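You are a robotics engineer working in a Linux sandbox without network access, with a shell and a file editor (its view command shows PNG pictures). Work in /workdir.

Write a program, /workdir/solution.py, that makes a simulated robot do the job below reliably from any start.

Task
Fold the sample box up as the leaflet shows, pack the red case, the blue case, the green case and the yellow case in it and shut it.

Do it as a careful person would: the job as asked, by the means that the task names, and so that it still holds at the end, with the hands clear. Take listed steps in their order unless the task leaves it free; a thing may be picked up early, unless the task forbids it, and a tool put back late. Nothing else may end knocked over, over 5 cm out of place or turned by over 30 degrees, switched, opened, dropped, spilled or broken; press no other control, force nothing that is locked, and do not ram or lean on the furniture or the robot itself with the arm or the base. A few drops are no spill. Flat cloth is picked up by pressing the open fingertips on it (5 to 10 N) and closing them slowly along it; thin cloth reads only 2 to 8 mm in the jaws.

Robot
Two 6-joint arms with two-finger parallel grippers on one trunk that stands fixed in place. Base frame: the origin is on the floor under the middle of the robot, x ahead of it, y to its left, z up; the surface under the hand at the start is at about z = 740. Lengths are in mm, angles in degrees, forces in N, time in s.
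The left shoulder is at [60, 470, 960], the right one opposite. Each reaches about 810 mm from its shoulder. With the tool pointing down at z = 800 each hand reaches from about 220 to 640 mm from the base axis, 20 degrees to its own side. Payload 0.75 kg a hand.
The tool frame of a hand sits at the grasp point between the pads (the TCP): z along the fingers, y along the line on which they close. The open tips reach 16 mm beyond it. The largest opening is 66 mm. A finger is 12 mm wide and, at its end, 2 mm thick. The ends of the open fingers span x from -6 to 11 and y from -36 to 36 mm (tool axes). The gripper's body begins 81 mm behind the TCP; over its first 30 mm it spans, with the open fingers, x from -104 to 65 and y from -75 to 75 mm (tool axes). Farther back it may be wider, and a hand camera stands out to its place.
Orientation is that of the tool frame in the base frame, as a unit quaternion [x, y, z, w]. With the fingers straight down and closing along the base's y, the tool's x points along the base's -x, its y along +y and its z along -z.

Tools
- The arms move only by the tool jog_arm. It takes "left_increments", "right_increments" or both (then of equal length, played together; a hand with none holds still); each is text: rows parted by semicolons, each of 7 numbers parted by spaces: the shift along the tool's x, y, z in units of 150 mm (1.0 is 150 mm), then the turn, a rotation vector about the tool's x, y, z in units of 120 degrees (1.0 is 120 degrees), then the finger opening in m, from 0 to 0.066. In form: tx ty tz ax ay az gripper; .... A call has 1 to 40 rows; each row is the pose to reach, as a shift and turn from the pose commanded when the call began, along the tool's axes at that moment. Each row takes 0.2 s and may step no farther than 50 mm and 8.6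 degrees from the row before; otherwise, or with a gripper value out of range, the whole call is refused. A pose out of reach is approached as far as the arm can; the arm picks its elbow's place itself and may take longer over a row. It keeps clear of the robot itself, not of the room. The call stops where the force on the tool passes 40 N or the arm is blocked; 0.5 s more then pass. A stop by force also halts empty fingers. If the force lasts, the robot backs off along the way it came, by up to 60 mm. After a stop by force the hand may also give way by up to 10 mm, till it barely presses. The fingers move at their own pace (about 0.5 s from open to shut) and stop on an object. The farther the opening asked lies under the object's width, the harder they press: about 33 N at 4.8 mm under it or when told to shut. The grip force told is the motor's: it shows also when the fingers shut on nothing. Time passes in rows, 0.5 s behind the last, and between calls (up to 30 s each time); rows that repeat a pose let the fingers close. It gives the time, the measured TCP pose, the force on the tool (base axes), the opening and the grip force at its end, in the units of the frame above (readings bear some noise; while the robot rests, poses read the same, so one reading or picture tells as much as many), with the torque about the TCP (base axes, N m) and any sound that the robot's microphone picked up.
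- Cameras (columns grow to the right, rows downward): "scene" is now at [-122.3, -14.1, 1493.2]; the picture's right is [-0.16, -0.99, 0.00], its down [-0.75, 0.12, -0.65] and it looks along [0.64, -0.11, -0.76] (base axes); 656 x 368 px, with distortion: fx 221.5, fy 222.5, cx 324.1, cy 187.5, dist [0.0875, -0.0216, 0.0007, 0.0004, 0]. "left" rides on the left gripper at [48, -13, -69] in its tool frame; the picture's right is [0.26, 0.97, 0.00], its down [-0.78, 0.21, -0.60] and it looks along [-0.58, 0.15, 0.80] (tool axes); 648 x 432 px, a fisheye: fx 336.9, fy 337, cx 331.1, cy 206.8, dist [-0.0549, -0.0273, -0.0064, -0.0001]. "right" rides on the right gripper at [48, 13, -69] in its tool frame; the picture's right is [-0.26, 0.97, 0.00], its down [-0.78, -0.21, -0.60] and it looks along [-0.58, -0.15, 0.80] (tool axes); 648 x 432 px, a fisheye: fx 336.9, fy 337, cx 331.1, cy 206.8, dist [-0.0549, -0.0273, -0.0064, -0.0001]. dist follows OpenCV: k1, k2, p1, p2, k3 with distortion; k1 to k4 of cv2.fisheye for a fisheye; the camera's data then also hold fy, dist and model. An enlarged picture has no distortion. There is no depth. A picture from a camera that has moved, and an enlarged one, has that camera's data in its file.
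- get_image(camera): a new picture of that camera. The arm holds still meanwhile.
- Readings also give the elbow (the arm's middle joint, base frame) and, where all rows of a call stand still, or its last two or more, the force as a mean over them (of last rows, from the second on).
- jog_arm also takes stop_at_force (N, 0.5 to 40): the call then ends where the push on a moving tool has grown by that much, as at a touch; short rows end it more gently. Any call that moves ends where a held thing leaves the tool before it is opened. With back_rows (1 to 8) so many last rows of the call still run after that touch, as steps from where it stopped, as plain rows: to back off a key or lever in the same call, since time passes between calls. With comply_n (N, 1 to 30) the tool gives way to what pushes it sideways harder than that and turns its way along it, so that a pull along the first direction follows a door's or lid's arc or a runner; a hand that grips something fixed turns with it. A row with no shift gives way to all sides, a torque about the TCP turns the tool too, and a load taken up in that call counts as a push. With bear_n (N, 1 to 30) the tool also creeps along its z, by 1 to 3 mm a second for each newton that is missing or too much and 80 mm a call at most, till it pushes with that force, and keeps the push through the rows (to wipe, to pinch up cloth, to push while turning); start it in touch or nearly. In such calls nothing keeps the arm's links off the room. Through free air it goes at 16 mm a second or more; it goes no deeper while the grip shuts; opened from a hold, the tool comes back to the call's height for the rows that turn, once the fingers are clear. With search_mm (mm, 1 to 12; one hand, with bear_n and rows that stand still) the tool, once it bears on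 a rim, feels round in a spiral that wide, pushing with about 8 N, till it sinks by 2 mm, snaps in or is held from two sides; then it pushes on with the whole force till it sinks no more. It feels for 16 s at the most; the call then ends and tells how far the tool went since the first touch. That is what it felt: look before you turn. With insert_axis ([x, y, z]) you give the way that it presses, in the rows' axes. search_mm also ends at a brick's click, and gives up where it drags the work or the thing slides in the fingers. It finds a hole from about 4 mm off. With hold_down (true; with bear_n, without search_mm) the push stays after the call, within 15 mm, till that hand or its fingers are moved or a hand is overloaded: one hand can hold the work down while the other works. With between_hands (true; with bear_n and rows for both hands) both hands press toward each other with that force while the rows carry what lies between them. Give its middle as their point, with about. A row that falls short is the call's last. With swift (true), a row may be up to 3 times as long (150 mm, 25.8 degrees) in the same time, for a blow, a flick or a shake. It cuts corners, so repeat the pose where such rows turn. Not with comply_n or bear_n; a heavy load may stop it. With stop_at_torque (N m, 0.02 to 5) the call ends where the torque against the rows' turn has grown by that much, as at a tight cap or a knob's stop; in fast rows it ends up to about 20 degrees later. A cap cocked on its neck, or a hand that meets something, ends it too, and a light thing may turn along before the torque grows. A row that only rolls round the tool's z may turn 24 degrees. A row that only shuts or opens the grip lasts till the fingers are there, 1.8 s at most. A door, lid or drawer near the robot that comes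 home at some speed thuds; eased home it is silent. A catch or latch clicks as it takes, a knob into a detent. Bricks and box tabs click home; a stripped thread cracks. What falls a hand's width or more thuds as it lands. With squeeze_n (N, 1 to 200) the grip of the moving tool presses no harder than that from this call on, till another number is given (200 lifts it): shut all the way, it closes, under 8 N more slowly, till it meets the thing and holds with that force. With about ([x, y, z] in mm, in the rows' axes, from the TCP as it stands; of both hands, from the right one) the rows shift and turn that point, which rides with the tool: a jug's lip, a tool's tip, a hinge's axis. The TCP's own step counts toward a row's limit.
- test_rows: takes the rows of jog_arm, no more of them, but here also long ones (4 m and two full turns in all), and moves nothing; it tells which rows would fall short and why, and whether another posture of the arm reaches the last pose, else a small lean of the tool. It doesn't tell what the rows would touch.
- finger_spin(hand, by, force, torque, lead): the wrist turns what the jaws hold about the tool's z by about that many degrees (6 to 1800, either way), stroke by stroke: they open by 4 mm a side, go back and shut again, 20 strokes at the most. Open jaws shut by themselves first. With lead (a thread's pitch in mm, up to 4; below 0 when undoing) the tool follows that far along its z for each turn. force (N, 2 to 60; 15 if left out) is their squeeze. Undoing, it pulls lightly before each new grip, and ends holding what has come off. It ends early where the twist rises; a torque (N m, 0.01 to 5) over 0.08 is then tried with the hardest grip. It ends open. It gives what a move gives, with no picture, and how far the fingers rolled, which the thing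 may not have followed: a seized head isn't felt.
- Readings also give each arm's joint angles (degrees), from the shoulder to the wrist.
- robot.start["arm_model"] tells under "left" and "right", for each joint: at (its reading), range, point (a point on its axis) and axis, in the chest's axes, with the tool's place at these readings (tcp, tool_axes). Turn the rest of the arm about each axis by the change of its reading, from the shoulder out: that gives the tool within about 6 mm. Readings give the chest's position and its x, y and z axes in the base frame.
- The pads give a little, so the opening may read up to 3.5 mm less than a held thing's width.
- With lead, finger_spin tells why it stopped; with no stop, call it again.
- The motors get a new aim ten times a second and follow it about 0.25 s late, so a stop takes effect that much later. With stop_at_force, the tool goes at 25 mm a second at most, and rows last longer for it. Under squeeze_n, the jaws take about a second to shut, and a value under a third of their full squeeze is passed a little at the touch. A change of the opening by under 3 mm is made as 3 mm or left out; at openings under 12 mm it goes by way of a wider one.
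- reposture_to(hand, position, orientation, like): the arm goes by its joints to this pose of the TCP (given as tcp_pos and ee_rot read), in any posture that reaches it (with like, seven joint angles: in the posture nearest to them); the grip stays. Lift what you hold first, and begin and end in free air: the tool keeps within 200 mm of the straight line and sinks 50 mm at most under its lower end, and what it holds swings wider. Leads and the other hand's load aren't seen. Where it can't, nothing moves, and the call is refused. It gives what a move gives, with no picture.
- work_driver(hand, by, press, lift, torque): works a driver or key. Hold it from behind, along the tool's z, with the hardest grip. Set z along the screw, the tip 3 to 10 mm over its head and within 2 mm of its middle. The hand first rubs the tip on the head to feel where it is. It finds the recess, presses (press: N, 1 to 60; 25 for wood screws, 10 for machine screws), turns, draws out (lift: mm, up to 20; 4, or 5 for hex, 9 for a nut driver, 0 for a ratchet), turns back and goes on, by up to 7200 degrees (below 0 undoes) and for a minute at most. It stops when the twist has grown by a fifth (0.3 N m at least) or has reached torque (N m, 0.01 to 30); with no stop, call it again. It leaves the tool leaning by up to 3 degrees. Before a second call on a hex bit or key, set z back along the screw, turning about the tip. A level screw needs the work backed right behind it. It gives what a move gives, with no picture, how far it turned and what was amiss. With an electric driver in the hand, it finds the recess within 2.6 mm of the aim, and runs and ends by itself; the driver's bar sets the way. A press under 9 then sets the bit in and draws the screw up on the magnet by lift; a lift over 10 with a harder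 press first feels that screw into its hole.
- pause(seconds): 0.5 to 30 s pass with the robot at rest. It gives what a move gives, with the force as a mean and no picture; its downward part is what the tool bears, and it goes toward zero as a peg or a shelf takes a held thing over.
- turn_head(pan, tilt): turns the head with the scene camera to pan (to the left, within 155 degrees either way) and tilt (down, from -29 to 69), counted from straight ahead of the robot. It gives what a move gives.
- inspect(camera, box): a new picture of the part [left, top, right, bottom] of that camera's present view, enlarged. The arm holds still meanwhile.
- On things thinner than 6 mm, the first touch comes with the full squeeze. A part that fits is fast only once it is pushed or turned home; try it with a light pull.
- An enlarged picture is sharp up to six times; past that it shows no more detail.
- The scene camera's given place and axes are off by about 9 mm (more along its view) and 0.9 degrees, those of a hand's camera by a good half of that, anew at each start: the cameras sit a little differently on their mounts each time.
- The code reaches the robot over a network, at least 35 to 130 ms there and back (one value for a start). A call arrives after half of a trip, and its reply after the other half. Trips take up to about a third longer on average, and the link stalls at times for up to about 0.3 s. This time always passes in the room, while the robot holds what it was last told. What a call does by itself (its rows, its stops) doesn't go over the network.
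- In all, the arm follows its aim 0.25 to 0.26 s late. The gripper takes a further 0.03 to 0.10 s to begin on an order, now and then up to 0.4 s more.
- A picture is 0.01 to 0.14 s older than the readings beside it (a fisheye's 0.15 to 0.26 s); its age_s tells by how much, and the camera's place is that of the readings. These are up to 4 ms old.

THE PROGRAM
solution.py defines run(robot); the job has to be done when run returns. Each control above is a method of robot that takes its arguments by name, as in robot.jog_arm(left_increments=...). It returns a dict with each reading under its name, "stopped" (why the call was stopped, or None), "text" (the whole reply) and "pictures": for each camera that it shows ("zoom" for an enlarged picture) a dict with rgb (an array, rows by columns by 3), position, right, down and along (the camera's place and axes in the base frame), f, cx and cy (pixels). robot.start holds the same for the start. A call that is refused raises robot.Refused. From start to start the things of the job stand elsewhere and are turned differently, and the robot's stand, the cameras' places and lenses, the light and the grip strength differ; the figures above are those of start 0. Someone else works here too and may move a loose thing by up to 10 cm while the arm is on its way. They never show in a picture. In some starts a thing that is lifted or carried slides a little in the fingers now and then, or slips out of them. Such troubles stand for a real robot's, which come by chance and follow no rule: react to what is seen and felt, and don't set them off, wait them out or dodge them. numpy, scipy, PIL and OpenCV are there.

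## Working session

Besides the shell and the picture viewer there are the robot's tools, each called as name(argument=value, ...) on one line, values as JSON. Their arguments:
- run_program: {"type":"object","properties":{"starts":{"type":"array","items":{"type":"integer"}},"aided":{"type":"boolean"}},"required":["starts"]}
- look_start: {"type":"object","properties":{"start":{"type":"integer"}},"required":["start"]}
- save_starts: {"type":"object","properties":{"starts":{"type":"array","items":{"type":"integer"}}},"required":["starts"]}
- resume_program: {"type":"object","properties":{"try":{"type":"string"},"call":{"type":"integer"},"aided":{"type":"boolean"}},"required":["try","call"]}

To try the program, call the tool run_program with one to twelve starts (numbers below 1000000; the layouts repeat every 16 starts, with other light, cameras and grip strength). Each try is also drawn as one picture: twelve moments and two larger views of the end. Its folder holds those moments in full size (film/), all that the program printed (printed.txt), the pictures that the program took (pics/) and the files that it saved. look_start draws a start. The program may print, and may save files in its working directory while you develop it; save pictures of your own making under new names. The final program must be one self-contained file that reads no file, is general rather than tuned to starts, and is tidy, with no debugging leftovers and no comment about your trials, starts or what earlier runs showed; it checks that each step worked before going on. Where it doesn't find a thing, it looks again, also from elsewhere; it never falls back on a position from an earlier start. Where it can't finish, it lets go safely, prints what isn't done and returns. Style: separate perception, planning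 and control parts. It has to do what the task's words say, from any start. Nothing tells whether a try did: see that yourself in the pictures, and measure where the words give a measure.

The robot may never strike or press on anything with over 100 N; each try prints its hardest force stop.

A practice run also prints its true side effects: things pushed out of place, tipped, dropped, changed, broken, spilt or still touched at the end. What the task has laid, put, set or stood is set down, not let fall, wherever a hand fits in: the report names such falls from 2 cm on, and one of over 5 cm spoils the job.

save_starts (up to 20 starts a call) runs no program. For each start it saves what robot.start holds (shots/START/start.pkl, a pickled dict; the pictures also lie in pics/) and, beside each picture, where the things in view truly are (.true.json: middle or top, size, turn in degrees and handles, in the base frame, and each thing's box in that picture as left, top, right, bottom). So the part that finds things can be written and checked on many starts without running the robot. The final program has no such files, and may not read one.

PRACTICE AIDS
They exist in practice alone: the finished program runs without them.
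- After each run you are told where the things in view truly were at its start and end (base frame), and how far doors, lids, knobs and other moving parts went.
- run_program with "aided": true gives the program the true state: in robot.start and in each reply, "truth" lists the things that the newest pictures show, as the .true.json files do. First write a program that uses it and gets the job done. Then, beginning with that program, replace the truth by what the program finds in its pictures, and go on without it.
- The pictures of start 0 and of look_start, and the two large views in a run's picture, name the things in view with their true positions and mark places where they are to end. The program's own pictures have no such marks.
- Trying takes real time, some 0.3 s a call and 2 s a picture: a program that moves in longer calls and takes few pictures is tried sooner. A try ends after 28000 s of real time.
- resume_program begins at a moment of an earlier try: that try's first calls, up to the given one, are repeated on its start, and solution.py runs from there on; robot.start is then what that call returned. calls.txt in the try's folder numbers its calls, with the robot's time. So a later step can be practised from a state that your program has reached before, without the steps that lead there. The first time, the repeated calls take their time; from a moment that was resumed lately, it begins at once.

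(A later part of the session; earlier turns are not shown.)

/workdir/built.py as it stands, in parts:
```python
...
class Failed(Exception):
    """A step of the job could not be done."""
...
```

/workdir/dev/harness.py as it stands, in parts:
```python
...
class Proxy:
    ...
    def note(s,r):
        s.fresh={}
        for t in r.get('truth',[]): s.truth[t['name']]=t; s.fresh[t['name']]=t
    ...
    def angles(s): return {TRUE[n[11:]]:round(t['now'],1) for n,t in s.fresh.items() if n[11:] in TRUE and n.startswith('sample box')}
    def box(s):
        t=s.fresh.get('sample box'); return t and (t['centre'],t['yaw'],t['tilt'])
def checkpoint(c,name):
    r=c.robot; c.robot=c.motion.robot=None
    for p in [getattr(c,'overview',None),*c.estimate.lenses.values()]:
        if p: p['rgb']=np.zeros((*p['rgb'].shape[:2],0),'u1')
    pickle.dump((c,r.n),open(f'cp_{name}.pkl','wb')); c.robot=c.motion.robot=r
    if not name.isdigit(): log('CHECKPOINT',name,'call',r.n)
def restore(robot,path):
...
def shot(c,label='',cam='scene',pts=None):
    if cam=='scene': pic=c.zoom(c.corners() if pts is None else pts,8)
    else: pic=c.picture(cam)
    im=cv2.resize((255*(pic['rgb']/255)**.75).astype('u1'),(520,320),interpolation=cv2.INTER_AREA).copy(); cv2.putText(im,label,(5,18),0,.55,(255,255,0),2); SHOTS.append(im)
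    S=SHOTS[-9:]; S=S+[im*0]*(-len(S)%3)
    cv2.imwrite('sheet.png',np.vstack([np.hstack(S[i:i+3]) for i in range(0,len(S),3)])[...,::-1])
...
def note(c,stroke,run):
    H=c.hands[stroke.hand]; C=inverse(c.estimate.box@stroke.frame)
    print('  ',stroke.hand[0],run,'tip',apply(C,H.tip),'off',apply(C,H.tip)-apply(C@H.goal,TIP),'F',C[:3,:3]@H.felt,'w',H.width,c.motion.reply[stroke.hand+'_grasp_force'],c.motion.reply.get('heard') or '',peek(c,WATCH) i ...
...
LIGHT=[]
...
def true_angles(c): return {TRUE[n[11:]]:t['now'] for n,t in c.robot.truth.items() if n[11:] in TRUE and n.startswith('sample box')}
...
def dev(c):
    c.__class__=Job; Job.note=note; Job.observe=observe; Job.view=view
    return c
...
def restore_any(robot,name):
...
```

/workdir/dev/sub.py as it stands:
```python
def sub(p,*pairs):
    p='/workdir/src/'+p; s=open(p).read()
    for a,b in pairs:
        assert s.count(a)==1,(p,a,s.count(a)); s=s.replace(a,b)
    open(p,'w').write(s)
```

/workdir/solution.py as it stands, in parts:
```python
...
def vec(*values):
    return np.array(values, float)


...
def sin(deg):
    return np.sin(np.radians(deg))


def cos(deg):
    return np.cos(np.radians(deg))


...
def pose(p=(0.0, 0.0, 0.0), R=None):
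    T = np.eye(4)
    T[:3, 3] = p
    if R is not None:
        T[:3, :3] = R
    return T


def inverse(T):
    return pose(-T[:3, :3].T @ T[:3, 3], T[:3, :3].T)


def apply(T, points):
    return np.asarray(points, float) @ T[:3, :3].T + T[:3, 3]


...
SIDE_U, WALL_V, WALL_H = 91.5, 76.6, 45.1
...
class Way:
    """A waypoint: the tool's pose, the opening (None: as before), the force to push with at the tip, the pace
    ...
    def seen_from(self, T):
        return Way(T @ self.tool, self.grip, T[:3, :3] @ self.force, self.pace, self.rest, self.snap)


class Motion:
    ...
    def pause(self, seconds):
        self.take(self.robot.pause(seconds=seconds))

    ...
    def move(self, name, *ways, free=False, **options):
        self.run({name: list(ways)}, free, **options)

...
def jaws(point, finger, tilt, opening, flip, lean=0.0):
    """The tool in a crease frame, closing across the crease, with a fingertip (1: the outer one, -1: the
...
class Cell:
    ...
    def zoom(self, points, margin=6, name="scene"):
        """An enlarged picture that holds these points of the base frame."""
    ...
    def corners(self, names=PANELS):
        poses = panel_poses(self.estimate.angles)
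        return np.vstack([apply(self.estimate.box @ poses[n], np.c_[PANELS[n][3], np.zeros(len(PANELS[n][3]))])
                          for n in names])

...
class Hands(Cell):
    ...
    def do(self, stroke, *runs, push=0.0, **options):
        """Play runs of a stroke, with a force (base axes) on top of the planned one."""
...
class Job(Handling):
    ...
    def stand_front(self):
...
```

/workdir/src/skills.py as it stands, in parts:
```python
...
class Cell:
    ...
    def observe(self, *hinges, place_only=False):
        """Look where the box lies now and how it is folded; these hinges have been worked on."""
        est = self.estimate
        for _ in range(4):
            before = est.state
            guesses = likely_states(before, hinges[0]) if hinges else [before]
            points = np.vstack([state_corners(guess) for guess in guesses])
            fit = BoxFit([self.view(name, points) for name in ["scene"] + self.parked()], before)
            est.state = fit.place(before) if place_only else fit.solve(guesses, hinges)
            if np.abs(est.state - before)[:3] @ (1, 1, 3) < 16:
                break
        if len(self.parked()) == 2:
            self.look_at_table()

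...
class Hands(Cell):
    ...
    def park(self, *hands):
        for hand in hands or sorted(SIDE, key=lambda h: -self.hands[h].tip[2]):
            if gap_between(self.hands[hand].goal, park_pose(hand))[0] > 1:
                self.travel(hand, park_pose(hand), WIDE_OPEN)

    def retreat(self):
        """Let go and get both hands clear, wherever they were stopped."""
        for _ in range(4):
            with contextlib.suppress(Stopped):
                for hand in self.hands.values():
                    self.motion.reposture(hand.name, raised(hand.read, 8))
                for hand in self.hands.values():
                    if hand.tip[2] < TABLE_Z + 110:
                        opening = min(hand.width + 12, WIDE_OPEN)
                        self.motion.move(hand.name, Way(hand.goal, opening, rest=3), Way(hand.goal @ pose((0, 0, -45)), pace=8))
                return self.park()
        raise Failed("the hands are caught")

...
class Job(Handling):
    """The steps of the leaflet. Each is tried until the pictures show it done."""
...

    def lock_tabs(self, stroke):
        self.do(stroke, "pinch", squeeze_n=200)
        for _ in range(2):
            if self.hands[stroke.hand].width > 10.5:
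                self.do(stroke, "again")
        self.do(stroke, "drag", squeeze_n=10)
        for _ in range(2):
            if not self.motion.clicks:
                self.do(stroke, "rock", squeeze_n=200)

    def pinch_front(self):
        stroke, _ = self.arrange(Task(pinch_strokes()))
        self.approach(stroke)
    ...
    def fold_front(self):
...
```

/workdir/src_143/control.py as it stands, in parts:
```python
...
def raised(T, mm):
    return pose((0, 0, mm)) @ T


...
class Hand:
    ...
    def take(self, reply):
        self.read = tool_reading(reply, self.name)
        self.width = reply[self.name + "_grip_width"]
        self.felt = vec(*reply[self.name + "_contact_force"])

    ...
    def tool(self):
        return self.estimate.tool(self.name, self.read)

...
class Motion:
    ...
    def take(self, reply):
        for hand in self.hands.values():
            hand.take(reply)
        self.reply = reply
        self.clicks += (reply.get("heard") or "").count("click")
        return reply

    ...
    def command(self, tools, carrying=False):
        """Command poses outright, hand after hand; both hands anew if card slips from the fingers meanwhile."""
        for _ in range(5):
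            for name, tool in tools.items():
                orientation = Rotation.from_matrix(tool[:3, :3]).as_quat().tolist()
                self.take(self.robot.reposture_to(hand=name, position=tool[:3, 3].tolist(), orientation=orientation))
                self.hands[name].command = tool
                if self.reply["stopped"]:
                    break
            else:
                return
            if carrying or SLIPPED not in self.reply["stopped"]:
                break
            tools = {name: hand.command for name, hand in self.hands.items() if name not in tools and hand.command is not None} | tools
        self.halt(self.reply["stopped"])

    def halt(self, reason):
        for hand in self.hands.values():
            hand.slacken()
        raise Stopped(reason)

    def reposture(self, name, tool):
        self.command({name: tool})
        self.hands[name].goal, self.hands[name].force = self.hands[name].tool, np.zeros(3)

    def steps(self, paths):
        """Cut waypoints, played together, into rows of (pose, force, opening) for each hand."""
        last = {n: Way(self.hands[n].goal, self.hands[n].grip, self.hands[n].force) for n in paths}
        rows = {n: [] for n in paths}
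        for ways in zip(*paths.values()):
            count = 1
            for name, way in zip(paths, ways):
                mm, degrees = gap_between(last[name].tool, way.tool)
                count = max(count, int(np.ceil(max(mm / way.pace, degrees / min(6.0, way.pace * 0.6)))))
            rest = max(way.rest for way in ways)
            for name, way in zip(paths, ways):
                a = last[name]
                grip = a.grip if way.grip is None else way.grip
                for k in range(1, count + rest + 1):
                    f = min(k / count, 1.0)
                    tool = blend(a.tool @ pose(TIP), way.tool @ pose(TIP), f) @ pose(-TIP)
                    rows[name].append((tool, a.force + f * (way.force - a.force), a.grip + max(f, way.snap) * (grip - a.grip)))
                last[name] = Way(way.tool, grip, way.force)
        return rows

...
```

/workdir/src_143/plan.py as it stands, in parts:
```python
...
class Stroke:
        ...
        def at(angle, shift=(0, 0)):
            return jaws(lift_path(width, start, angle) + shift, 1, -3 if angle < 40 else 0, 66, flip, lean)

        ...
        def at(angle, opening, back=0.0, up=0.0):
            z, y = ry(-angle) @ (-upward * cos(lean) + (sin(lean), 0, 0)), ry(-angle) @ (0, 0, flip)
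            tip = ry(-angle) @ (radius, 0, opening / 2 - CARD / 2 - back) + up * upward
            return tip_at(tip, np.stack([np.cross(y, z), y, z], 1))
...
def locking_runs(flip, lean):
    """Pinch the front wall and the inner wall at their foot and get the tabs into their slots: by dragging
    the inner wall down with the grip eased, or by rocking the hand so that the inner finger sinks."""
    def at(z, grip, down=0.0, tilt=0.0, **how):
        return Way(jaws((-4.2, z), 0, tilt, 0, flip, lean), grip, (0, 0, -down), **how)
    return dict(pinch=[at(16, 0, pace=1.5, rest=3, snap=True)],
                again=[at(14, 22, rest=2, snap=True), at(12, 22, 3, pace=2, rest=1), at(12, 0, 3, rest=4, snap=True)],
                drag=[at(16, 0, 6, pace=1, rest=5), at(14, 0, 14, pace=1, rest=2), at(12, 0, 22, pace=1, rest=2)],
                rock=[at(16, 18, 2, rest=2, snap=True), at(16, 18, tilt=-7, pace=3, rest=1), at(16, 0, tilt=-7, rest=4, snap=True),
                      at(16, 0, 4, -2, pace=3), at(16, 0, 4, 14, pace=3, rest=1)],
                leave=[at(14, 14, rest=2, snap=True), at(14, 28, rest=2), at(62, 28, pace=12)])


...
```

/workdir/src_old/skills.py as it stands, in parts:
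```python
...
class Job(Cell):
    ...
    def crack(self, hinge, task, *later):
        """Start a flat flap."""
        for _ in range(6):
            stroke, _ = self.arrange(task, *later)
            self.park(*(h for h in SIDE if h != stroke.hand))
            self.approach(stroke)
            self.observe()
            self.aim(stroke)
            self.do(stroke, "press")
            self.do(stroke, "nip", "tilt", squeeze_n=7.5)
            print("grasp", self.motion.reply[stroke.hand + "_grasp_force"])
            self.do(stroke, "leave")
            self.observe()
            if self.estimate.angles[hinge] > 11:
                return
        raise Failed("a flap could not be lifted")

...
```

```bash
cd /workdir; cat > dev/x1.py <<'EOF'
import sys; sys.path.insert(0,'/workdir/dev')
from harness import *
LIGHT.append(1)
def tab(c):
    c.zoom(c.corners(['front','top','inner']),2); A=c.robot.angles(); T=true_angles(c)
    f,t,i=(T[k] for k in ('front','top','inner'))
    def way(a): return vec(cos(a),sin(a))
    p=WALL_H*way(f)+6.7*way(f+t)+45.1*way(f+t+i)
    return 'f %.1f t %.1f i %.1f sum %.1f tab x %.1f z %.1f'%(f,t,i,f+t+i,*p)+('' if all(k in A for k in ('front','top','inner')) else ' (stale)')
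def line(c,w,label):
    H=c.hands[w.hand]; C=inverse(c.estimate.box@w.frame)
    print('  ',label,'tip',apply(C,H.tip),'F',C[:3,:3]@H.felt,'w',H.width,c.motion.reply[w.hand+'_grasp_force'],c.motion.reply.get('heard') or '',tab(c))
def each(c,w,run,**o):
    for k,way in enumerate(w.runs[run]):
        c.motion.move(w.hand,way.seen_from(c.estimate.box),**o); line(c,w,run+str(k))
@guarded
def run(robot):
    c=dev(restore_any(robot,'385'))
    w,h=c.stand_front(); line(c,w,'stand')
    print(w.hand,w.cost,c.estimate.x[c.estimate.BOX])
    each(c,w,'roll'); each(c,w,'swing')
    checkpoint(c,'swung')
    each(c,w,'pinch',squeeze_n=200)
    if c.hands[w.hand].width>10.5: each(c,w,'again')
    checkpoint(c,'pinched')
    shot(c,'pinched',pts=c.corners(['front','inner'])); shot(c,'hand',w.hand)
    each(c,w,'drag',squeeze_n=10)
    shot(c,'dragged',pts=c.corners(['front','inner'])); shot(c,'hand',w.hand)
    if not c.motion.clicks: each(c,w,'rock',squeeze_n=200)
EOF
cp dev/x1.py solution.py
```

```text
(no output)
```

resume_program(try="146_start4003", call=385, aided=true)

```text
start 4003: the program ran to its end; ended at 805 s after 66 calls; force stops 0; side effects: flat box front is still touched; flat box inner is still touched; flat box right side is still touched; picture: runs/147_start4003/film.png
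truly, at the start (base frame, mm): sample box middle [318.0, -70.0, 741.0], turned 12.0 degrees; red case middle [396.0, -299.0, 749.0], turned 48.0 degrees; sample box inside top [317.0, -68.0, 743.0], turned 12.0 degrees; blue case middle [315.0, -323.0, 749.0], turned -133.0 degrees; green case middle [308.0, 295.0, 749.0], turned 113.0 degrees; yellow case middle [446.0, 325.0, 749.0], turned 104.0 degrees; sample box right lid wing middle [377.0, 144.0, 741.0], turned to 0.0 degrees (shut 90.0, open 0.0); sample box right back ear middle [408.0, 51.0, 741.0], turned to 0.0 degrees (shut 90.0, open 0.0); sample box lid middle [276.0, 119.0, 741.0], turned to 0.0 degrees (shut 90.0, open 0.0); sample box lid flap middle [257.0, 207.0, 741.0], turned to 0.0 degrees (shut 90.0, open 0.0); sample box back wall middle [296.0, 27.0, 741.0], turned to -0.0 degrees (shut 90.0, open 0.0); sample box front wall middle [339.0, -167.0, 741.0], turned to -0.0 degrees (shut 90.0, open 0.0); sample box wall top middle [345.0, -192.0, 741.0], turned to -0.0 degrees (shut 90.0, open 0.0); sample box leaflet middle [648.0, 114.0, 873.0], turned -78.0 degrees; sample box inner wall middle [350.0, -217.0, 741.0], turned to 0.0 degrees (shut 90.0, open 0.0); sample box left front ear middle [228.0, -194.0, 741.0], turned to -0.0 degrees (shut 90.0, open 0.0)
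truly, at the end (base frame, mm): sample box middle [366.0, -39.0, 741.0], turned 8.0 degrees; red case middle [368.0, -485.0, 749.0], turned 0.0 degrees; sample box inside top [365.0, -37.0, 743.0], turned 8.0 degrees; blue case middle [315.0, -323.0, 749.0], turned -133.0 degrees; green case middle [308.0, 295.0, 749.0], turned 113.0 degrees; yellow case middle [446.0, 325.0, 749.0], turned 104.0 degrees; sample box inner wall middle [375.0, -108.0, 767.0], turned to 110.4 degrees (shut 90.0, open 0.0); sample box front wall middle [376.0, -115.0, 764.0], turned to 90.3 degrees (shut 90.0, open 0.0); sample box wall top middle [375.0, -111.0, 788.0], turned to 69.7 degrees (shut 90.0, open 0.0); sample box right side middle [456.0, -27.0, 764.0], turned to 91.9 degrees (shut 90.0, open 0.0); sample box right back ear middle [421.0, 45.0, 763.0], turned to 84.7 degrees (shut 90.0, open 0.0); sample box right front ear middle [437.0, -103.0, 763.0], turned to 89.8 degrees (shut 90.0, open 0.0); sample box left front ear middle [312.0, -120.0, 765.0], turned to 89.8 degrees (shut 90.0, open 0.0); sample box back wall middle [353.0, 60.0, 741.0], turned to 0.2 degrees (shut 90.0, open 0.0); sample box left side middle [274.0, -51.0, 764.0], turned to 88.9 degrees (shut 90.0, open 0.0); sample box left back ear middle [290.0, 25.0, 764.0], turned to 91.2 degrees (shut 90.0, open 0.0)
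truly, parts that move: sample box right lid wing turns from 90 (shut) to 0 (open) degrees: 0 at the start, 0 to 0.6 on the way, 0.5 at the end; sample box right back ear turns from 90 (shut) to 0 (open) degrees: 0 at the start, -24.3 to 155.5 on the way, 84.7 at the end; sample box lid turns from 90 (shut) to 0 (open) degrees: 0 at the start, -0.1 to 0.2 on the way, -0 at the end; sample box lid flap turns from 90 (shut) to 0 (open) degrees: 0 at the start, 0 to 0.3 on the way, 0.3 at the end; sample box back wall turns from 90 (shut) to 0 (open) degrees: -0 at the start, -0.2 to 0.2 on the way, 0.2 at the end; sample box front wall turns from 90 (shut) to 0 (open) degrees: -0 at the start, -0.2 to 90.3 on the way, 90.3 at the end; sample box wall top turns from 90 (shut) to 0 (open) degrees: -0 at the start, -0 to 98 on the way, 69.7 at the end; sample box inner wall turns from 90 (shut) to 0 (open) degrees: 0 at the start, 0 to 110.4 on the way, 110.4 at the end
```

```bash
cd /workdir; cp built_143.py solution.py; cat runs/147*/out.txt | cut -c1-200
```

```text
restored [(np.float64(3.3999999999998636), '146_start4003/cp_385.pkl'), (np.float64(97.52000000000012), '100_start11/cp_385.pkl')]
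   l reach tip [11.4 -0.4  8. ] off [ 1.6 -0.4  0.6] F [-1.6  2.4  0.3] w 35.0 0.1  
   l pinch tip [0.7 0.3 5.7] off [ 0.8  0.3 -0.7] F [ 2.2 -3.1  0.5] w 2.2 20.0  
   l press tip [0.4 0.6 5.2] off [0.6 0.6 1.4] F [ 3.9 -3.2 19.2] w 2.2 20.0  
   r stand tip [-13.8  -2.7  35. ] off [-0.2 -2.7 -2.9] F [ 2.4 -0.4  1.3] w 50.9 0.1  
   stand tip [-13.8  -2.7  35. ] F [ 2.4 -0.4  1.3] w 50.9 0.1  f 78.2 t 71.7 i 22.0 sum 171.9 tab x -41.2 z 53.9
right 0 [370.5 -33.    6.7]
   roll0 tip [-15.9  -3.2  31.1] F [ 1.1 -1.2  0.5] w 47.5 1.7  f 77.5 t 78.5 i 27.3 sum 183.3 tab x -41.4 z 44.2
   roll1 tip [-15.6  -3.4  26.4] F [ 1.9 -1.9  4.8] w 42.2 0.2  f 81.3 t 81.5 i 37.6 sum 200.4 tab x -41.8 z 30.8
   ( stopped in row 7 (right hand): the held thing left the tool; the commanded pose is now the measured one )
   roll2 tip [-16.4  -3.4  23.9] F [ 2.2 -1.2  6.5] w 36.2 2.0  f 84.3 t 80.8 i 48.3 sum 213.4 tab x -39.6 z 21.8
   ( stopped in row 3 (right hand): the held thing left the tool; the commanded pose is now the measured one )
   roll3 tip [-15.9  -4.7  17.3] F [ 3.4 -2.3  1.7] w 31.9 1.2  f 87.9 t 95.1 i 44.5 sum 227.5 tab x -35.5 z 11.5
   roll4 tip [-14.   -4.1  14.8] F [ 4.5 -3.9  6.3] w 27.6 2.3  f 88.4 t 97.5 i 51.1 sum 237.0 tab x -30.0 z 6.6
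   ( stopped in row 5 (right hand): the held thing left the tool; the commanded pose is now the measured one )
   swing0 tip [-13.4  -3.7  13.6] F [ 2.7 -1.7  2.5] w 27.4 2.5  f 88.5 t 97.4 i 54.3 sum 240.2 tab x -27.9 z 5.3
   swing1 tip [-11.4  -3.7  13.8] F [ 3.6 -3.9  3. ] w 22.3 19.7  f 89.7 t 93.6 i 64.7 sum 248.0 tab x -23.3 z 2.9
   swing2 tip [-11.   -3.2  13.7] F [-3.4 -0.  -1.9] w 22.1 19.7  f 89.6 t 91.7 i 67.3 sum 248.6 tab x -22.8 z 3.0
CHECKPOINT swung call 423
   pinch0 tip [-8.9 -2.7 15.3] F [-2.7  0.2 -1.8] w 16.8 12.7  f 88.5 t 82.2 i 83.3 sum 254.0 tab x -17.9 z 2.8
   again0 tip [-10.   -1.7  16.2] F [-2.8 -0.9 -0.7] w 22.8 1.9  f 87.9 t 81.8 i 76.0 sum 245.7 tab x -23.5 z 5.2
   again1 tip [-8.6 -1.9 12. ] F [-2.2 -1.5  5.4] w 22.8 1.6  f 88.5 t 87.7 i 74.8 sum 251.0 tab x -20.2 z 2.9
   again2 tip [-8.6 -1.6 11.7] F [ 0.7 -2.6  8.4] w 18.5 19.5  f 88.5 t 85.0 i 79.0 sum 252.5 tab x -19.0 z 2.8
CHECKPOINT pinched call 431
   drag0 tip [-8.1 -2.1 11.8] F [-7.2  5.  -4.7] w 18.5 9.9  f 88.5 t 83.9 i 80.6 sum 253.0 tab x -18.6 z 2.8
   drag1 tip [-7.9 -2.1 11.7] F [-1.5  1.2 10.9] w 18.5 10.3  f 88.5 t 83.7 i 80.9 sum 253.1 tab x -18.6 z 2.8
   drag2 tip [-7.8 -2.  11.7] F [-1.5 -2.7 19.7] w 18.2 9.8  f 88.5 t 83.7 i 81.1 sum 253.3 tab x -18.4 z 2.8
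   rock0 tip [-6.7 -2.4 12.4] F [-5.1  4.2 -4.9] w 15.6 17.8  f 88.7 t 76.6 i 92.3 sum 257.6 tab x -15.1 z 2.7
   rock1 tip [-7.8 -1.8 15.7] F [-2.1  0.4  0.3] w 18.5 2.8  f 88.2 t 74.4 i 88.5 sum 251.1 tab x -19.6 z 4.4
   rock2 tip [-5.9 -1.9 15.6] F [-3.1  1.3  0.4] w 13.4 18.1  f 88.9 t 74.6 i 95.8 sum 259.3 tab x -13.9 z 2.7
   rock3 tip [-5.7 -1.8 15.9] F [ 2.2 -3.1  4.9] w 13.4 17.9  f 88.9 t 74.3 i 96.5 sum 259.7 tab x -13.6 z 2.7
   rock4 tip [-1.4 -2.1 14.7] F [ 7.4 -5.8  7. ] w 13.0 20.2  f 90.3 t 69.7 i 110.4 sum 270.4 tab x -6.2 z 2.3
CHECKPOINT end call 451
```

```bash
cd /workdir; cat > dev/xlib.py <<'EOF'
from harness import *
LIGHT.append(1)
def tab(c):
    c.zoom(c.corners(['front','top','inner']),2); A=c.robot.angles(); T=true_angles(c)
    f,t,i=(T[k] for k in ('front','top','inner'))
    def way(a): return vec(cos(a),sin(a))
    p=WALL_H*way(f)+6.7*way(f+t)+45.1*way(f+t+i)
    return 'f %.1f t %.1f i %.1f tab x %.1f z %.1f'%(f,t,i,*p)+('' if all(k in A for k in ('front','top','inner')) else ' (stale)')
def line(c,w,label):
    H=c.hands[w.hand]; C=inverse(c.estimate.box@w.frame); R=(C@H.tool)[:3,2]
    print('  ',label,'tip',apply(C,H.tip),'tilt %.0f'%np.degrees(np.arctan2(R[0],-R[2])),'F',C[:3,:3]@H.felt,'w',H.width,c.motion.reply[w.hand+'_grasp_force'],c.motion.reply.get('heard') or '',tab(c))
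def each(c,w,run,**o):
    for k,way in enumerate(w.runs[run]):
        c.motion.move(w.hand,way.seen_from(c.estimate.box),**o); line(c,w,run+str(k))
def maker(c,w):
    C=inverse(w.frame); R=(C@w.runs['pinch'][0].tool)[:3,:3]
    flip=np.sign(R[0,1]); lean=np.degrees(np.arcsin(R[1,2]))
    def go(label,z,grip,down=0.,tilt=0.,out=0.,along=0.,x=-4.2,squeeze=None,**how):
        way=Way(pose((0,along,0))@jaws((x,z),0,tilt,0,flip,lean),grip,(out,0,-down),**how).seen_from(w.frame).seen_from(c.estimate.box)
        c.motion.move(w.hand,way,**({'squeeze_n':squeeze} if squeeze else {})); line(c,w,label)
    return go
EOF
cat > dev/x2.py <<'EOF'
import sys; sys.path.insert(0,'/workdir/dev')
from xlib import *
@guarded
def run(robot):
    c=dev(restore(robot,'146_start4003/cp_385.pkl'))
    w,h=c.stand_front(); go=maker(c,w)
    c.do(w,'roll','swing'); line(c,w,'swung')
    go('pinch',16,0,pace=1.5,rest=3,snap=True,squeeze=200)
    for out in (5,10,15):
        if c.hands[w.hand].width>10.5: go('out%d'%out,16,0,out=out,pace=2,rest=3)
    if c.hands[w.hand].width>10.5:
        each(c,w,'rock',squeeze_n=200)
    go('level',16,0,pace=2,rest=3)
    c.motion.pause(10); line(c,w,'waited')
    for s in (10,6,4,3,2):
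        go('sq%d'%s,16,0,rest=6,squeeze=s)
        if c.motion.clicks: return
    go('sq5',16,0,rest=6,squeeze=5)
    go('drag',12,0,8,pace=1,rest=2)
    go('along',12,0,4,along=10,pace=1,rest=2)
EOF
cp dev/x2.py solution.py
```

```text
(no output)
```

resume_program(try="146_start4003", call=385, aided=true)

```text
start 4003: the program ran to its end; ended at 820 s after 56 calls; force stops 0; side effects: flat box front is still touched; flat box inner is still touched; flat box right side is still touched; picture: runs/148_start4003/film.png
truly, at the start (base frame, mm): sample box middle [318.0, -70.0, 741.0], turned 12.0 degrees; red case middle [396.0, -299.0, 749.0], turned 48.0 degrees; sample box inside top [317.0, -68.0, 743.0], turned 12.0 degrees; blue case middle [315.0, -323.0, 749.0], turned -133.0 degrees; green case middle [308.0, 295.0, 749.0], turned 113.0 degrees; yellow case middle [446.0, 325.0, 749.0], turned 104.0 degrees; sample box right lid wing middle [377.0, 144.0, 741.0], turned to 0.0 degrees (shut 90.0, open 0.0); sample box right back ear middle [408.0, 51.0, 741.0], turned to 0.0 degrees (shut 90.0, open 0.0); sample box lid middle [276.0, 119.0, 741.0], turned to 0.0 degrees (shut 90.0, open 0.0); sample box lid flap middle [257.0, 207.0, 741.0], turned to 0.0 degrees (shut 90.0, open 0.0); sample box back wall middle [296.0, 27.0, 741.0], turned to -0.0 degrees (shut 90.0, open 0.0); sample box front wall middle [339.0, -167.0, 741.0], turned to -0.0 degrees (shut 90.0, open 0.0); sample box wall top middle [345.0, -192.0, 741.0], turned to -0.0 degrees (shut 90.0, open 0.0); sample box leaflet middle [648.0, 114.0, 873.0], turned -78.0 degrees; sample box inner wall middle [350.0, -217.0, 741.0], turned to 0.0 degrees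 (shut 90.0, open 0.0); sample box left front ear middle [228.0, -194.0, 741.0], turned to -0.0 degrees (shut 90.0, open 0.0)
truly, at the end (base frame, mm): sample box middle [367.0, -41.0, 741.0], turned 8.0 degrees; red case middle [368.0, -485.0, 749.0], turned 0.0 degrees; sample box inside top [366.0, -39.0, 743.0], turned 8.0 degrees; blue case middle [315.0, -323.0, 749.0], turned -133.0 degrees; green case middle [308.0, 295.0, 749.0], turned 113.0 degrees; yellow case middle [446.0, 325.0, 749.0], turned 104.0 degrees; sample box inner wall middle [376.0, -110.0, 765.0], turned to 100.1 degrees (shut 90.0, open 0.0); sample box front wall middle [377.0, -116.0, 764.0], turned to 90.2 degrees (shut 90.0, open 0.0); sample box wall top middle [377.0, -113.0, 787.0], turned to 80.4 degrees (shut 90.0, open 0.0); sample box right side middle [456.0, -28.0, 764.0], turned to 91.7 degrees (shut 90.0, open 0.0); sample box right back ear middle [421.0, 42.0, 763.0], turned to 87.4 degrees (shut 90.0, open 0.0); sample box right front ear middle [438.0, -105.0, 763.0], turned to 89.7 degrees (shut 90.0, open 0.0); sample box left front ear middle [314.0, -122.0, 765.0], turned to 89.7 degrees (shut 90.0, open 0.0); sample box back wall middle [353.0, 58.0, 741.0], turned to 0.2 degrees (shut 90.0, open 0.0); sample box left side middle [275.0, -53.0, 764.0], turned to 88.8 degrees (shut 90.0, open 0.0); sample box left back ear middle [291.0, 22.0, 764.0], turned to 91.2 degrees (shut 90.0, open 0.0)
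truly, parts that move: sample box right lid wing turns from 90 (shut) to 0 (open) degrees: 0 at the start, 0 to 0.5 on the way, 0.5 at the end; sample box right back ear turns from 90 (shut) to 0 (open) degrees: 0 at the start, 0 to 87.4 on the way, 87.4 at the end; sample box lid turns from 90 (shut) to 0 (open) degrees: 0 at the start, 0 to 0 on the way, -0 at the end; sample box lid flap turns from 90 (shut) to 0 (open) degrees: 0 at the start, 0 to 0.3 on the way, 0.3 at the end; sample box back wall turns from 90 (shut) to 0 (open) degrees: -0 at the start, -0 to 0.3 on the way, 0.2 at the end; sample box front wall turns from 90 (shut) to 0 (open) degrees: -0 at the start, -0 to 90.7 on the way, 90.2 at the end; sample box wall top turns from 90 (shut) to 0 (open) degrees: -0 at the start, -0 to 97.7 on the way, 80.4 at the end; sample box inner wall turns from 90 (shut) to 0 (open) degrees: 0 at the start, 0 to 110.5 on the way, 100.1 at the end
```

```bash
cd /workdir; cp built_143.py solution.py; cat runs/148*/out.txt | cut -c1-200
```

```text
   l reach tip [10.8 -0.4  8.1] off [ 0.9 -0.4  0.8] F [-1.6  1.6  1.2] w 35.0 0.1  
   l pinch tip [ 0.8 -0.9  8.4] off [ 1.  -0.9  1.9] F [ 3.1 -2.  -1.1] w 2.2 20.1  
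   l press tip [ 0.6 -0.8  8. ] off [ 0.7 -0.8  4.1] F [ 1.1 -0.6 20.2] w 2.2 19.6  
   r stand tip [-13.2  -0.5  36.6] off [ 0.4 -0.5 -1.4] F [ 3.9 -2.5  3. ] w 51.4 0.3  
   ( stopped in row 29 (right hand): the held thing left the tool; the commanded pose is now the measured one )
   r roll tip [-13.   -1.   16.7] off [-2.8 -1.   3. ] F [ 4.2 -2.5  6.4] w 27.1 2.2  
   r swing tip [-9.7 -0.5 15.4] off [-4.9 -0.5  1.1] F [-3.7  0.2 -3.8] w 21.8 20.2  
   swung tip [-9.7 -0.5 15.4] tilt 6 F [-3.7  0.2 -3.8] w 21.8 20.2  f 88.8 t 96.7 i 61.3 tab x -23.5 z 3.0
   pinch tip [-9.2 -0.3 16.9] tilt -0 F [-5.   3.1 -2.4] w 19.0 20.0  f 88.6 t 93.5 i 66.1 tab x -22.3 z 3.0
   out5 tip [-8.  -0.5 17.2] tilt -0 F [-7.4  2.9 -3.6] w 18.7 19.0  f 88.6 t 92.9 i 67.1 tab x -22.1 z 2.9
   out10 tip [-5.7 -0.3 17.3] tilt -0 F [-8.   2.3 -4.2] w 18.7 19.1  f 88.6 t 92.4 i 67.7 tab x -22.0 z 3.0
   out15 tip [-4.3 -0.1 17.1] tilt -0 F [-10.4   0.    4.6] w 18.7 18.9  f 88.6 t 91.9 i 68.5 tab x -21.8 z 2.9
   rock0 tip [-4.  -0.1 17.1] tilt 0 F [ 0.6 -3.4  6.4] w 19.2 5.6  f 88.6 t 91.8 i 68.6 tab x -21.8 z 2.9
   rock1 tip [-4.4  0.3 17.7] tilt -7 F [-1.  -0.9 -2.3] w 19.2 4.1  f 88.6 t 92.3 i 66.7 tab x -22.8 z 3.3
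   rock2 tip [-4.1  0.5 17.7] tilt -7 F [ 0.7 -2.6  8.4] w 17.8 19.3  f 88.6 t 91.8 i 68.6 tab x -21.8 z 2.9
   rock3 tip [-3.9  0.2 17.6] tilt -2 F [ 5.4 -4.   9.2] w 18.0 19.2  f 88.6 t 91.8 i 68.7 tab x -21.7 z 2.9
   rock4 tip [-3.7  0.  16.6] tilt 14 F [ 5.2 -3.4  4.6] w 23.0 20.4  f 90.7 t 84.8 i 76.0 tab x -21.5 z 2.9
   level tip [-0.4  0.4 17.8] tilt 1 F [ 1.4 -1.4  3.5] w 8.6 18.2  f 90.4 t 69.6 i 110.5 tab x -6.2 z 2.3
   waited tip [-0.8  0.5 17.9] tilt 1 F [ 1.6 -1.1 -0.4] w 8.6 18.9  f 90.3 t 69.6 i 110.5 tab x -6.2 z 2.3
   sq10 tip [-0.8  0.7 17.9] tilt 0 F [ 6.2 -5.7  6.2] w 8.9 9.9  f 90.2 t 69.8 i 110.2 tab x -6.3 z 2.3
   sq6 tip [-0.9  0.7 17.7] tilt 1 F [ 6.4 -4.4  6.1] w 9.1 6.5  f 90.2 t 72.1 i 108.1 tab x -6.2 z 2.0
   sq4 tip [-0.9  0.8 16.8] tilt 1 F [ 3.  -2.7  6.9] w 9.4 4.2  f 90.3 t 77.5 i 102.8 tab x -6.3 z 1.4
   sq3 tip [-1.3  0.9 16.6] tilt 0 F [ 6.2 -4.8  5.8] w 9.6 3.9  f 90.3 t 78.2 i 101.6 tab x -6.7 z 1.3
   sq2 tip [-1.4  1.1 16.3] tilt 0 F [ 3.1 -0.9  3.9] w 10.1 2.9  f 90.3 t 78.2 i 100.7 tab x -7.4 z 1.3
   sq5 tip [-1.2  1.1 16.1] tilt 0 F [ 3.1 -1.4  7.5] w 9.4 4.6  f 90.3 t 79.3 i 100.9 tab x -6.4 z 1.2
   drag tip [-1.3  1.3 12.8] tilt 0 F [ 3.7 -0.1  6.5] w 9.4 4.5 click, click f 90.3 t 79.9 i 100.5 tab x -6.3 z 1.1
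   along tip [-1.6  4.2  7.6] tilt 1 F [ 5.6 -6.3  4.9] w 9.1 4.7  f 90.2 t 80.4 i 100.1 tab x -6.2 z 1.1
CHECKPOINT end call 441
```

```bash
cd /workdir; sed -n '/^class Hand/,/^class Way/p' src/control.py; python3 - <<'EOF'
import sys; sys.path.insert(0,'/workdir/dev')
from sub import sub
sub('plan.py',('''    """Pinch the front wall and the inner wall at their foot and get the tabs into their slots: by dragging
    the inner wall down with the grip eased, or by rocking the hand so that the inner finger sinks."""''',
'''    """Pinch the front wall and the inner wall at their foot and get the tabs into their slots: by dragging
    the inner wall down with the grip eased, or by rocking the hand so that the inner finger sinks.
    Rocking also frees tabs that have jammed on the floor short of their slots."""'''),
('''                drag=[at(16, 0, 6, pace=1, rest=5), at(14, 0, 14, pace=1, rest=2), at(12, 0, 22, pace=1, rest=2)],
''','''                ease=[at(16, 0, 2, rest=6)],
                nudge=[at(16, 0, 4, rest=4), at(13, 0, 8, pace=1, rest=2)],
                drag=[at(13, 0, 10, rest=4), at(12, 0, 15, pace=1, rest=2), at(11, 0, 22, pace=1, rest=2)],
'''))
sub('skills.py',('''    def lock_tabs(self, stroke):
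        self.do(stroke, "pinch", squeeze_n=200)
        for _ in range(2):
            if self.hands[stroke.hand].width > 10.5:
                self.do(stroke, "again")
        self.do(stroke, "drag", squeeze_n=10)
        for _ in range(2):
            if not self.motion.clicks:
                self.do(stroke, "rock", squeeze_n=200)
''','''    def lock_tabs(self, stroke):
        """A hard pinch brings the tabs over their slots, but friction lets them sink only under a light one."""
        for before in ((), ("rock",), ("rock",)):
            self.do(stroke, *before, "pinch", squeeze_n=200)
            for runs in (("again",), ("rock", "pinch")) * 2:
                if self.hands[stroke.hand].width > 10.5:
                    self.do(stroke, *runs)
            for run, squeeze in (("ease", 6), ("ease", 4), ("nudge", 5), ("drag", 10)):
                self.do(stroke, run, squeeze_n=squeeze)
                if self.motion.clicks:
                    return
'''),
('''        for _ in range(4):
            with contextlib.suppress(Stopped):
                for hand in self.hands.values():
                    self.motion.reposture(hand.name, raised(hand.read, 8))
''','''        for _ in range(6):
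            with contextlib.suppress(Stopped):
                regained = [self.motion.regain(name) for name in self.hands]
'''),
('''                return self.park()
        raise Failed("the hands are caught")''','''                if all(regained):
                    return self.park()
        raise Failed("the hands are caught")'''))
sub('control.py',('''                self.take(self.robot.reposture_to(hand=name, position=tool[:3, 3].tolist(), orientation=orientation))
''','''                try:
                    self.take(self.robot.reposture_to(hand=name, position=tool[:3, 3].tolist(), orientation=orientation))
                except self.robot.Refused as refusal:
                    self.halt(str(refusal))
'''),
('''    def steps(self, paths):''','''    def regain(self, name):
        """Take up the command of a stopped hand just above where it is. False if the arm does not get there."""
        with contextlib.suppress(Stopped):
            self.reposture(name, raised(self.hands[name].read, 8))
            return True
        return False

    def steps(self, paths):'''))
EOF
grep -n "^import\|^from" src/*.py | head -30; grep -n "squeeze_n" src/*.py | grep -v "^src/skills.py.*def " | cut -c1-150
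```

```text
class Hand:
    """One arm: what it was told, what it reads, and how its joints trail their command."""

    def __init__(self, name, start, estimate):
        self.name, self.estimate = name, estimate
        self.command = self.goal = None
        self.grip = WIDE_OPEN
        self.trim = np.zeros((2, 6))        # learnt lag of each joint, turning down and up
        self.sense = np.zeros(6)            # which way each joint last turned
        self.force = np.zeros(3)
        self.touches = 0
        self.take(start)

    def take(self, reply):
        self.read = tool_reading(reply, self.name)
        self.width = reply[self.name + "_grip_width"]
        self.felt = vec(*reply[self.name + "_contact_force"])

    @property
    def tool(self):
        return self.estimate.tool(self.name, self.read)

    @property
    def tip(self):
        return apply(self.tool, TIP)

    def commands(self, steps):
        """The poses to command so that the tool goes through these (pose, force) steps, in spite of
        its sag and of the dead band of its joints."""
        q_now = joints_for(self.name, self.read if self.force @ self.force < 1 else self.read_goal)
        commands, self.turned = [], np.zeros(6, bool)
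        for tool, force in steps:
            q = self.estimate.joints(self.name, tool)
            frames = joint_frames(self.name, q)
            sag, band = sag_and_friction(frames)
            push = JOINT_GIVE * joint_torques(frames, apply(tool, TIP), force)
            bearing_down = (np.abs(push) > 0.3) & (force @ force > 50)
            moves = np.abs(q - q_now) > np.where(bearing_down, 0.6, 0.05)
            self.sense = np.where(moves, np.sign(q - q_now), np.where(bearing_down, np.sign(push), self.sense))
            self.turned |= moves
            q_now = np.where(moves, q, q_now)
            lag = self.sense * band * np.where(bearing_down, 0.5, 1) + np.where(self.sense > 0, self.trim[1], self.trim[0])
            commands.append(tool_at(self.name, q - sag + lag + push))
        self.read_goal = tool_at(self.name, q)
        return commands

    def slacken(self):
        """After a stop the arm is told to stay where it is."""
        q = joints_for(self.name, self.read)
        self.command = tool_at(self.name, q - sag_and_friction(joint_frames(self.name, q))[0])
        self.goal, self.force = self.tool, np.zeros(3)

    def feel_table(self):
        """While the tip presses on flat card: learn by how much its height is off."""
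        miss = self.tip[2] - apply(self.goal, TIP)[2] + PRESSED_IN
        if abs(miss) < (2.5 if self.touches else 7):
            self.touches += 1
            self.estimate.lift[self.name] -= miss * max(1 / self.touches, 0.4)

    def learn(self):
        """After a free move: take part of what each joint fell short into its lag."""
        short = self.estimate.joints(self.name, self.goal) - joints_for(self.name, self.read)
        for j in np.flatnonzero(self.turned & (np.abs(short) < 1.5)):
            row = int(self.sense[j] > 0)
            gain = 0.6 if short[j] * self.sense[j] > 0 else 0.3
            self.trim[row, j] = np.clip(self.trim[row, j] + gain * short[j], -0.6, 0.6)


class Way:
src/armmodel.py:1:from geom import *
src/boxmodel.py:1:from armmodel import *
src/control.py:1:from track import *
src/geom.py:1:import collections
src/geom.py:2:import contextlib
src/geom.py:3:import functools
src/geom.py:4:import itertools
src/geom.py:5:import re
src/geom.py:7:import cv2
src/geom.py:8:import numpy as np
src/geom.py:9:from scipy.ndimage import map_coordinates
src/geom.py:10:from scipy.spatial import cKDTree
src/geom.py:11:from scipy.spatial.transform import Rotation
src/main.py:1:from skills import *
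src/plan.py:1:from work import *
src/skills.py:1:from plan import *
src/track.py:1:from vision import *
src/vision.py:1:from boxmodel import *
src/work.py:1:from control import *
src/skills.py:300:            self.motion.move(name, Way(pick, 0, rest=6), squeeze_n=200)
src/skills.py:444:        self.do(stroke, "lift", push=push - 5 * outward, squeeze_n=(17, 24)[self.made["crack"] % 2])
src/skills.py:446:        self.do(stroke, "tilt", push=push, squeeze_n=10)
src/skills.py:454:            self.do(holder, "pinch", squeeze_n=15)
src/skills.py:496:        self.do(worker, "stand", squeeze_n=200)
src/skills.py:529:        self.do(stroke, "pinch", "leave", squeeze_n=200)
src/skills.py:555:            self.do(stroke, *before, "pinch", squeeze_n=200)
src/skills.py:560:                self.do(stroke, run, squeeze_n=squeeze)
src/skills.py:636:            self.do(worker, "pinch", "lift", squeeze_n=200)
```

```bash
cd /workdir; python3 - <<'EOF'
import sys; sys.path.insert(0,'/workdir/dev')
from sub import sub
sub('plan.py',('''                leave=[at(14, 14, rest=2, snap=True), at(14, 28, rest=2), at(62, 28, pace=12)])''',
'''                open=[at(14, 14, rest=2, snap=True), at(14, 28, rest=2)], leave=[at(62, 28, pace=12)])'''))
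sub('skills.py',('''    def lock_tabs(self, stroke):
        """A hard pinch''','''    def sink_tabs(self, stroke):
        """A hard pinch'''),
('''                if self.motion.clicks:
                    return
''','''                if self.motion.clicks:
                    return

    def lock_tabs(self, stroke):
        self.sink_tabs(stroke)
        self.do(stroke, "open", squeeze_n=200)
'''))
EOF
cat > dev/x3.py <<'EOF'
import sys; sys.path.insert(0,'/workdir/dev')
from xlib import *
import harness
def note2(c,stroke,run):
    if run in ('swing','pinch','again','rock','ease','nudge','drag','open') and 'ease' in stroke.runs: line(c,stroke,run)
    else: harness.note(c,stroke,run)
_until=Job.until
def until(s,what,done,step,tries,hinges=()): return _until(s,what,done,step,4 if 'front wall' in what else tries,hinges)
Job.until=until
@guarded
def run(robot):
    c=dev(restore(robot,'146_start4003/cp_385.pkl')); Job.note=note2
    c.fold_front()
EOF
cp dev/x3.py solution.py
```

```text
(no output)
```

resume_program(try="146_start4003", call=385, aided=true)

```text
start 4003: the program ran to its end; ended at 833 s after 62 calls; force stops 0; side effects: none; picture: runs/149_start4003/film.png
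truly, at the start (base frame, mm): sample box middle [318.0, -70.0, 741.0], turned 12.0 degrees; red case middle [396.0, -299.0, 749.0], turned 48.0 degrees; sample box inside top [317.0, -68.0, 743.0], turned 12.0 degrees; blue case middle [315.0, -323.0, 749.0], turned -133.0 degrees; green case middle [308.0, 295.0, 749.0], turned 113.0 degrees; yellow case middle [446.0, 325.0, 749.0], turned 104.0 degrees; sample box right lid wing middle [377.0, 144.0, 741.0], turned to 0.0 degrees (shut 90.0, open 0.0); sample box right back ear middle [408.0, 51.0, 741.0], turned to 0.0 degrees (shut 90.0, open 0.0); sample box lid middle [276.0, 119.0, 741.0], turned to 0.0 degrees (shut 90.0, open 0.0); sample box lid flap middle [257.0, 207.0, 741.0], turned to 0.0 degrees (shut 90.0, open 0.0); sample box back wall middle [296.0, 27.0, 741.0], turned to -0.0 degrees (shut 90.0, open 0.0); sample box front wall middle [339.0, -167.0, 741.0], turned to -0.0 degrees (shut 90.0, open 0.0); sample box wall top middle [345.0, -192.0, 741.0], turned to -0.0 degrees (shut 90.0, open 0.0); sample box leaflet middle [648.0, 114.0, 873.0], turned -78.0 degrees; sample box inner wall middle [350.0, -217.0, 741.0], turned to 0.0 degrees (shut 90.0, open 0.0); sample box left front ear middle [228.0, -194.0, 741.0], turned to -0.0 degrees (shut 90.0, open 0.0)
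truly, at the end (base frame, mm): sample box middle [364.0, -36.0, 741.0], turned 7.0 degrees; red case middle [368.0, -485.0, 749.0], turned 0.0 degrees; sample box inside top [364.0, -34.0, 743.0], turned 7.0 degrees; blue case middle [315.0, -323.0, 749.0], turned -133.0 degrees; green case middle [308.0, 295.0, 749.0], turned 113.0 degrees; yellow case middle [446.0, 325.0, 749.0], turned 104.0 degrees; sample box lid flap middle [328.0, 245.0, 742.0], turned to 0.3 degrees (shut 90.0, open 0.0); sample box lid middle [340.0, 156.0, 742.0], turned to 0.0 degrees (shut 90.0, open 0.0); sample box left lid wing middle [236.0, 145.0, 742.0], turned to 0.4 degrees (shut 90.0, open 0.0); sample box right lid wing middle [443.0, 172.0, 742.0], turned to 0.5 degrees (shut 90.0, open 0.0); sample box left front ear middle [311.0, -117.0, 764.0], turned to 89.6 degrees (shut 90.0, open 0.0); sample box wall top middle [373.0, -109.0, 787.0], turned to 88.9 degrees (shut 90.0, open 0.0); sample box front wall middle [374.0, -112.0, 764.0], turned to 89.4 degrees (shut 90.0, open 0.0); sample box inner wall middle [373.0, -105.0, 765.0], turned to 90.1 degrees (shut 90.0, open 0.0); sample box right front ear middle [435.0, -101.0, 763.0], turned to 89.6 degrees (shut 90.0, open 0.0); notebook middle [666.0, 540.0, 774.0], turned -95.0 degrees
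truly, parts that move: sample box right lid wing turns from 90 (shut) to 0 (open) degrees: 0 at the start, 0 to 0.5 on the way, 0.5 at the end; sample box right back ear turns from 90 (shut) to 0 (open) degrees: 0 at the start, 0 to 87.4 on the way, 87.4 at the end; sample box lid turns from 90 (shut) to 0 (open) degrees: 0 at the start, -0.1 to 0 on the way, 0 at the end; sample box lid flap turns from 90 (shut) to 0 (open) degrees: 0 at the start, 0 to 0.3 on the way, 0.3 at the end; sample box back wall turns from 90 (shut) to 0 (open) degrees: -0 at the start, -0 to 0.2 on the way, -0 at the end; sample box front wall turns from 90 (shut) to 0 (open) degrees: -0 at the start, -0 to 90.6 on the way, 89.4 at the end; sample box wall top turns from 90 (shut) to 0 (open) degrees: -0 at the start, -0 to 97.9 on the way, 88.9 at the end; sample box inner wall turns from 90 (shut) to 0 (open) degrees: 0 at the start, 0 to 110 on the way, 90.1 at the end
```

```bash
cd /workdir; cp built_143.py solution.py; cat runs/149*/out.txt | cut -c1-200
```

```text
   l reach tip [10.1 -1.4  8.4] off [ 0.2 -1.4  1.1] F [-1.   2.2  1.5] w 35.0 0.1  
   l pinch tip [0.2 0.1 5.8] off [ 0.3  0.1 -0.7] F [ 2.9 -2.8 -0.4] w 2.2 19.8  
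   l press tip [-0.6  0.7  5.4] off [-0.5  0.7  1.6] F [ 3.4 -3.8 17.3] w 2.2 19.8  
   r stand tip [-13.3  -0.6  35.1] off [ 0.3 -0.6 -2.8] F [ 5.  -4.1  3.4] w 48.5 2.0  
   r roll tip [-13.5  -1.2  17.6] off [-3.3 -1.2  3.9] F [ 5.7 -4.   7.7] w 28.1 2.8  
   swing tip [-10.1  -1.1  15.5] tilt 6 F [-3.7  1.3 -0.2] w 21.8 19.8  f 88.9 t 96.2 i 61.9 tab x -23.4 z 3.0
   pinch tip [-9.7 -1.2 16.9] tilt -1 F [-4.7  1.7 -2.2] w 18.7 18.9  f 88.6 t 93.4 i 66.2 tab x -22.3 z 3.0
   again tip [-9.2 -1.3 15.1] tilt -1 F [-0.1 -2.3 12.9] w 19.7 20.0  f 88.6 t 93.6 i 66.0 tab x -22.3 z 3.0
   rock tip [-8.4 -2.  17.5] tilt 13 F [ 5.1 -4.4  5.5] w 22.8 19.8  f 90.6 t 86.1 i 74.3 tab x -21.8 z 2.8
   pinch tip [-4.4 -1.7 18.3] tilt -0 F [ 0.6 -1.1  3.3] w 8.4 20.3  f 90.0 t 70.1 i 110.0 tab x -6.2 z 2.3
   ease tip [-4.6 -1.  17.6] tilt -0 F [ 3.9 -7.   8.7] w 9.1 7.0  f 89.8 t 76.7 i 103.6 tab x -6.3 z 1.6
   ease tip [-4.7 -0.6 16.3] tilt 0 F [ 4.  -5.8  6.6] w 9.1 4.8 click, click f 89.8 t 80.1 i 100.4 tab x -6.2 z 1.2
   open tip [-5.3  2.8 13.8] tilt -0 F [ 1.5 -2.4  1.1] w 28.3 0.1  f 89.5 t 80.1 i 98.9 tab x -7.4 z 1.2
   r leave tip [-5.7  0.3 63. ] off [-1.5  0.3  1. ] F [ 0.  -0.5 -1.3] w 28.3 0.0  
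   l leave tip [ 3.4  1.  55. ] off [1.5 1.  0. ] F [-0.6 -0.2 -1.2] w 20.2 0.0  
sync 432 [367. -32.   7.] err [-0.1 -0.9 -0.4]  inner:87/99 top:90/80 fe-:94/90 front:88/90 fe+:83/90 side+:91/92 side-:88/89
Measured: front 88, top 90, inner 87 degrees.
   r press tip [ -1.7 -73.   47. ] off [-1.7 -0.9 -0.9] F [ 0.5 -0.5 28.5] w 19.9 0.1  
   r leave tip [ -0.2 -70.7  74.2] off [-0.2  1.4  1.3] F [-0.  -1.2 -1.7] w 20.2 0.0  
sync 447 [367. -31.   7.] err [ 0.2 -0.5 -0.2]  inner:88/90 top:90/89 fe-:94/90 front:89/89 fe+:90/90 side+:91/92 side-:88/89
Measured: front 89, top 90, inner 88 degrees.
CHECKPOINT end call 447
```

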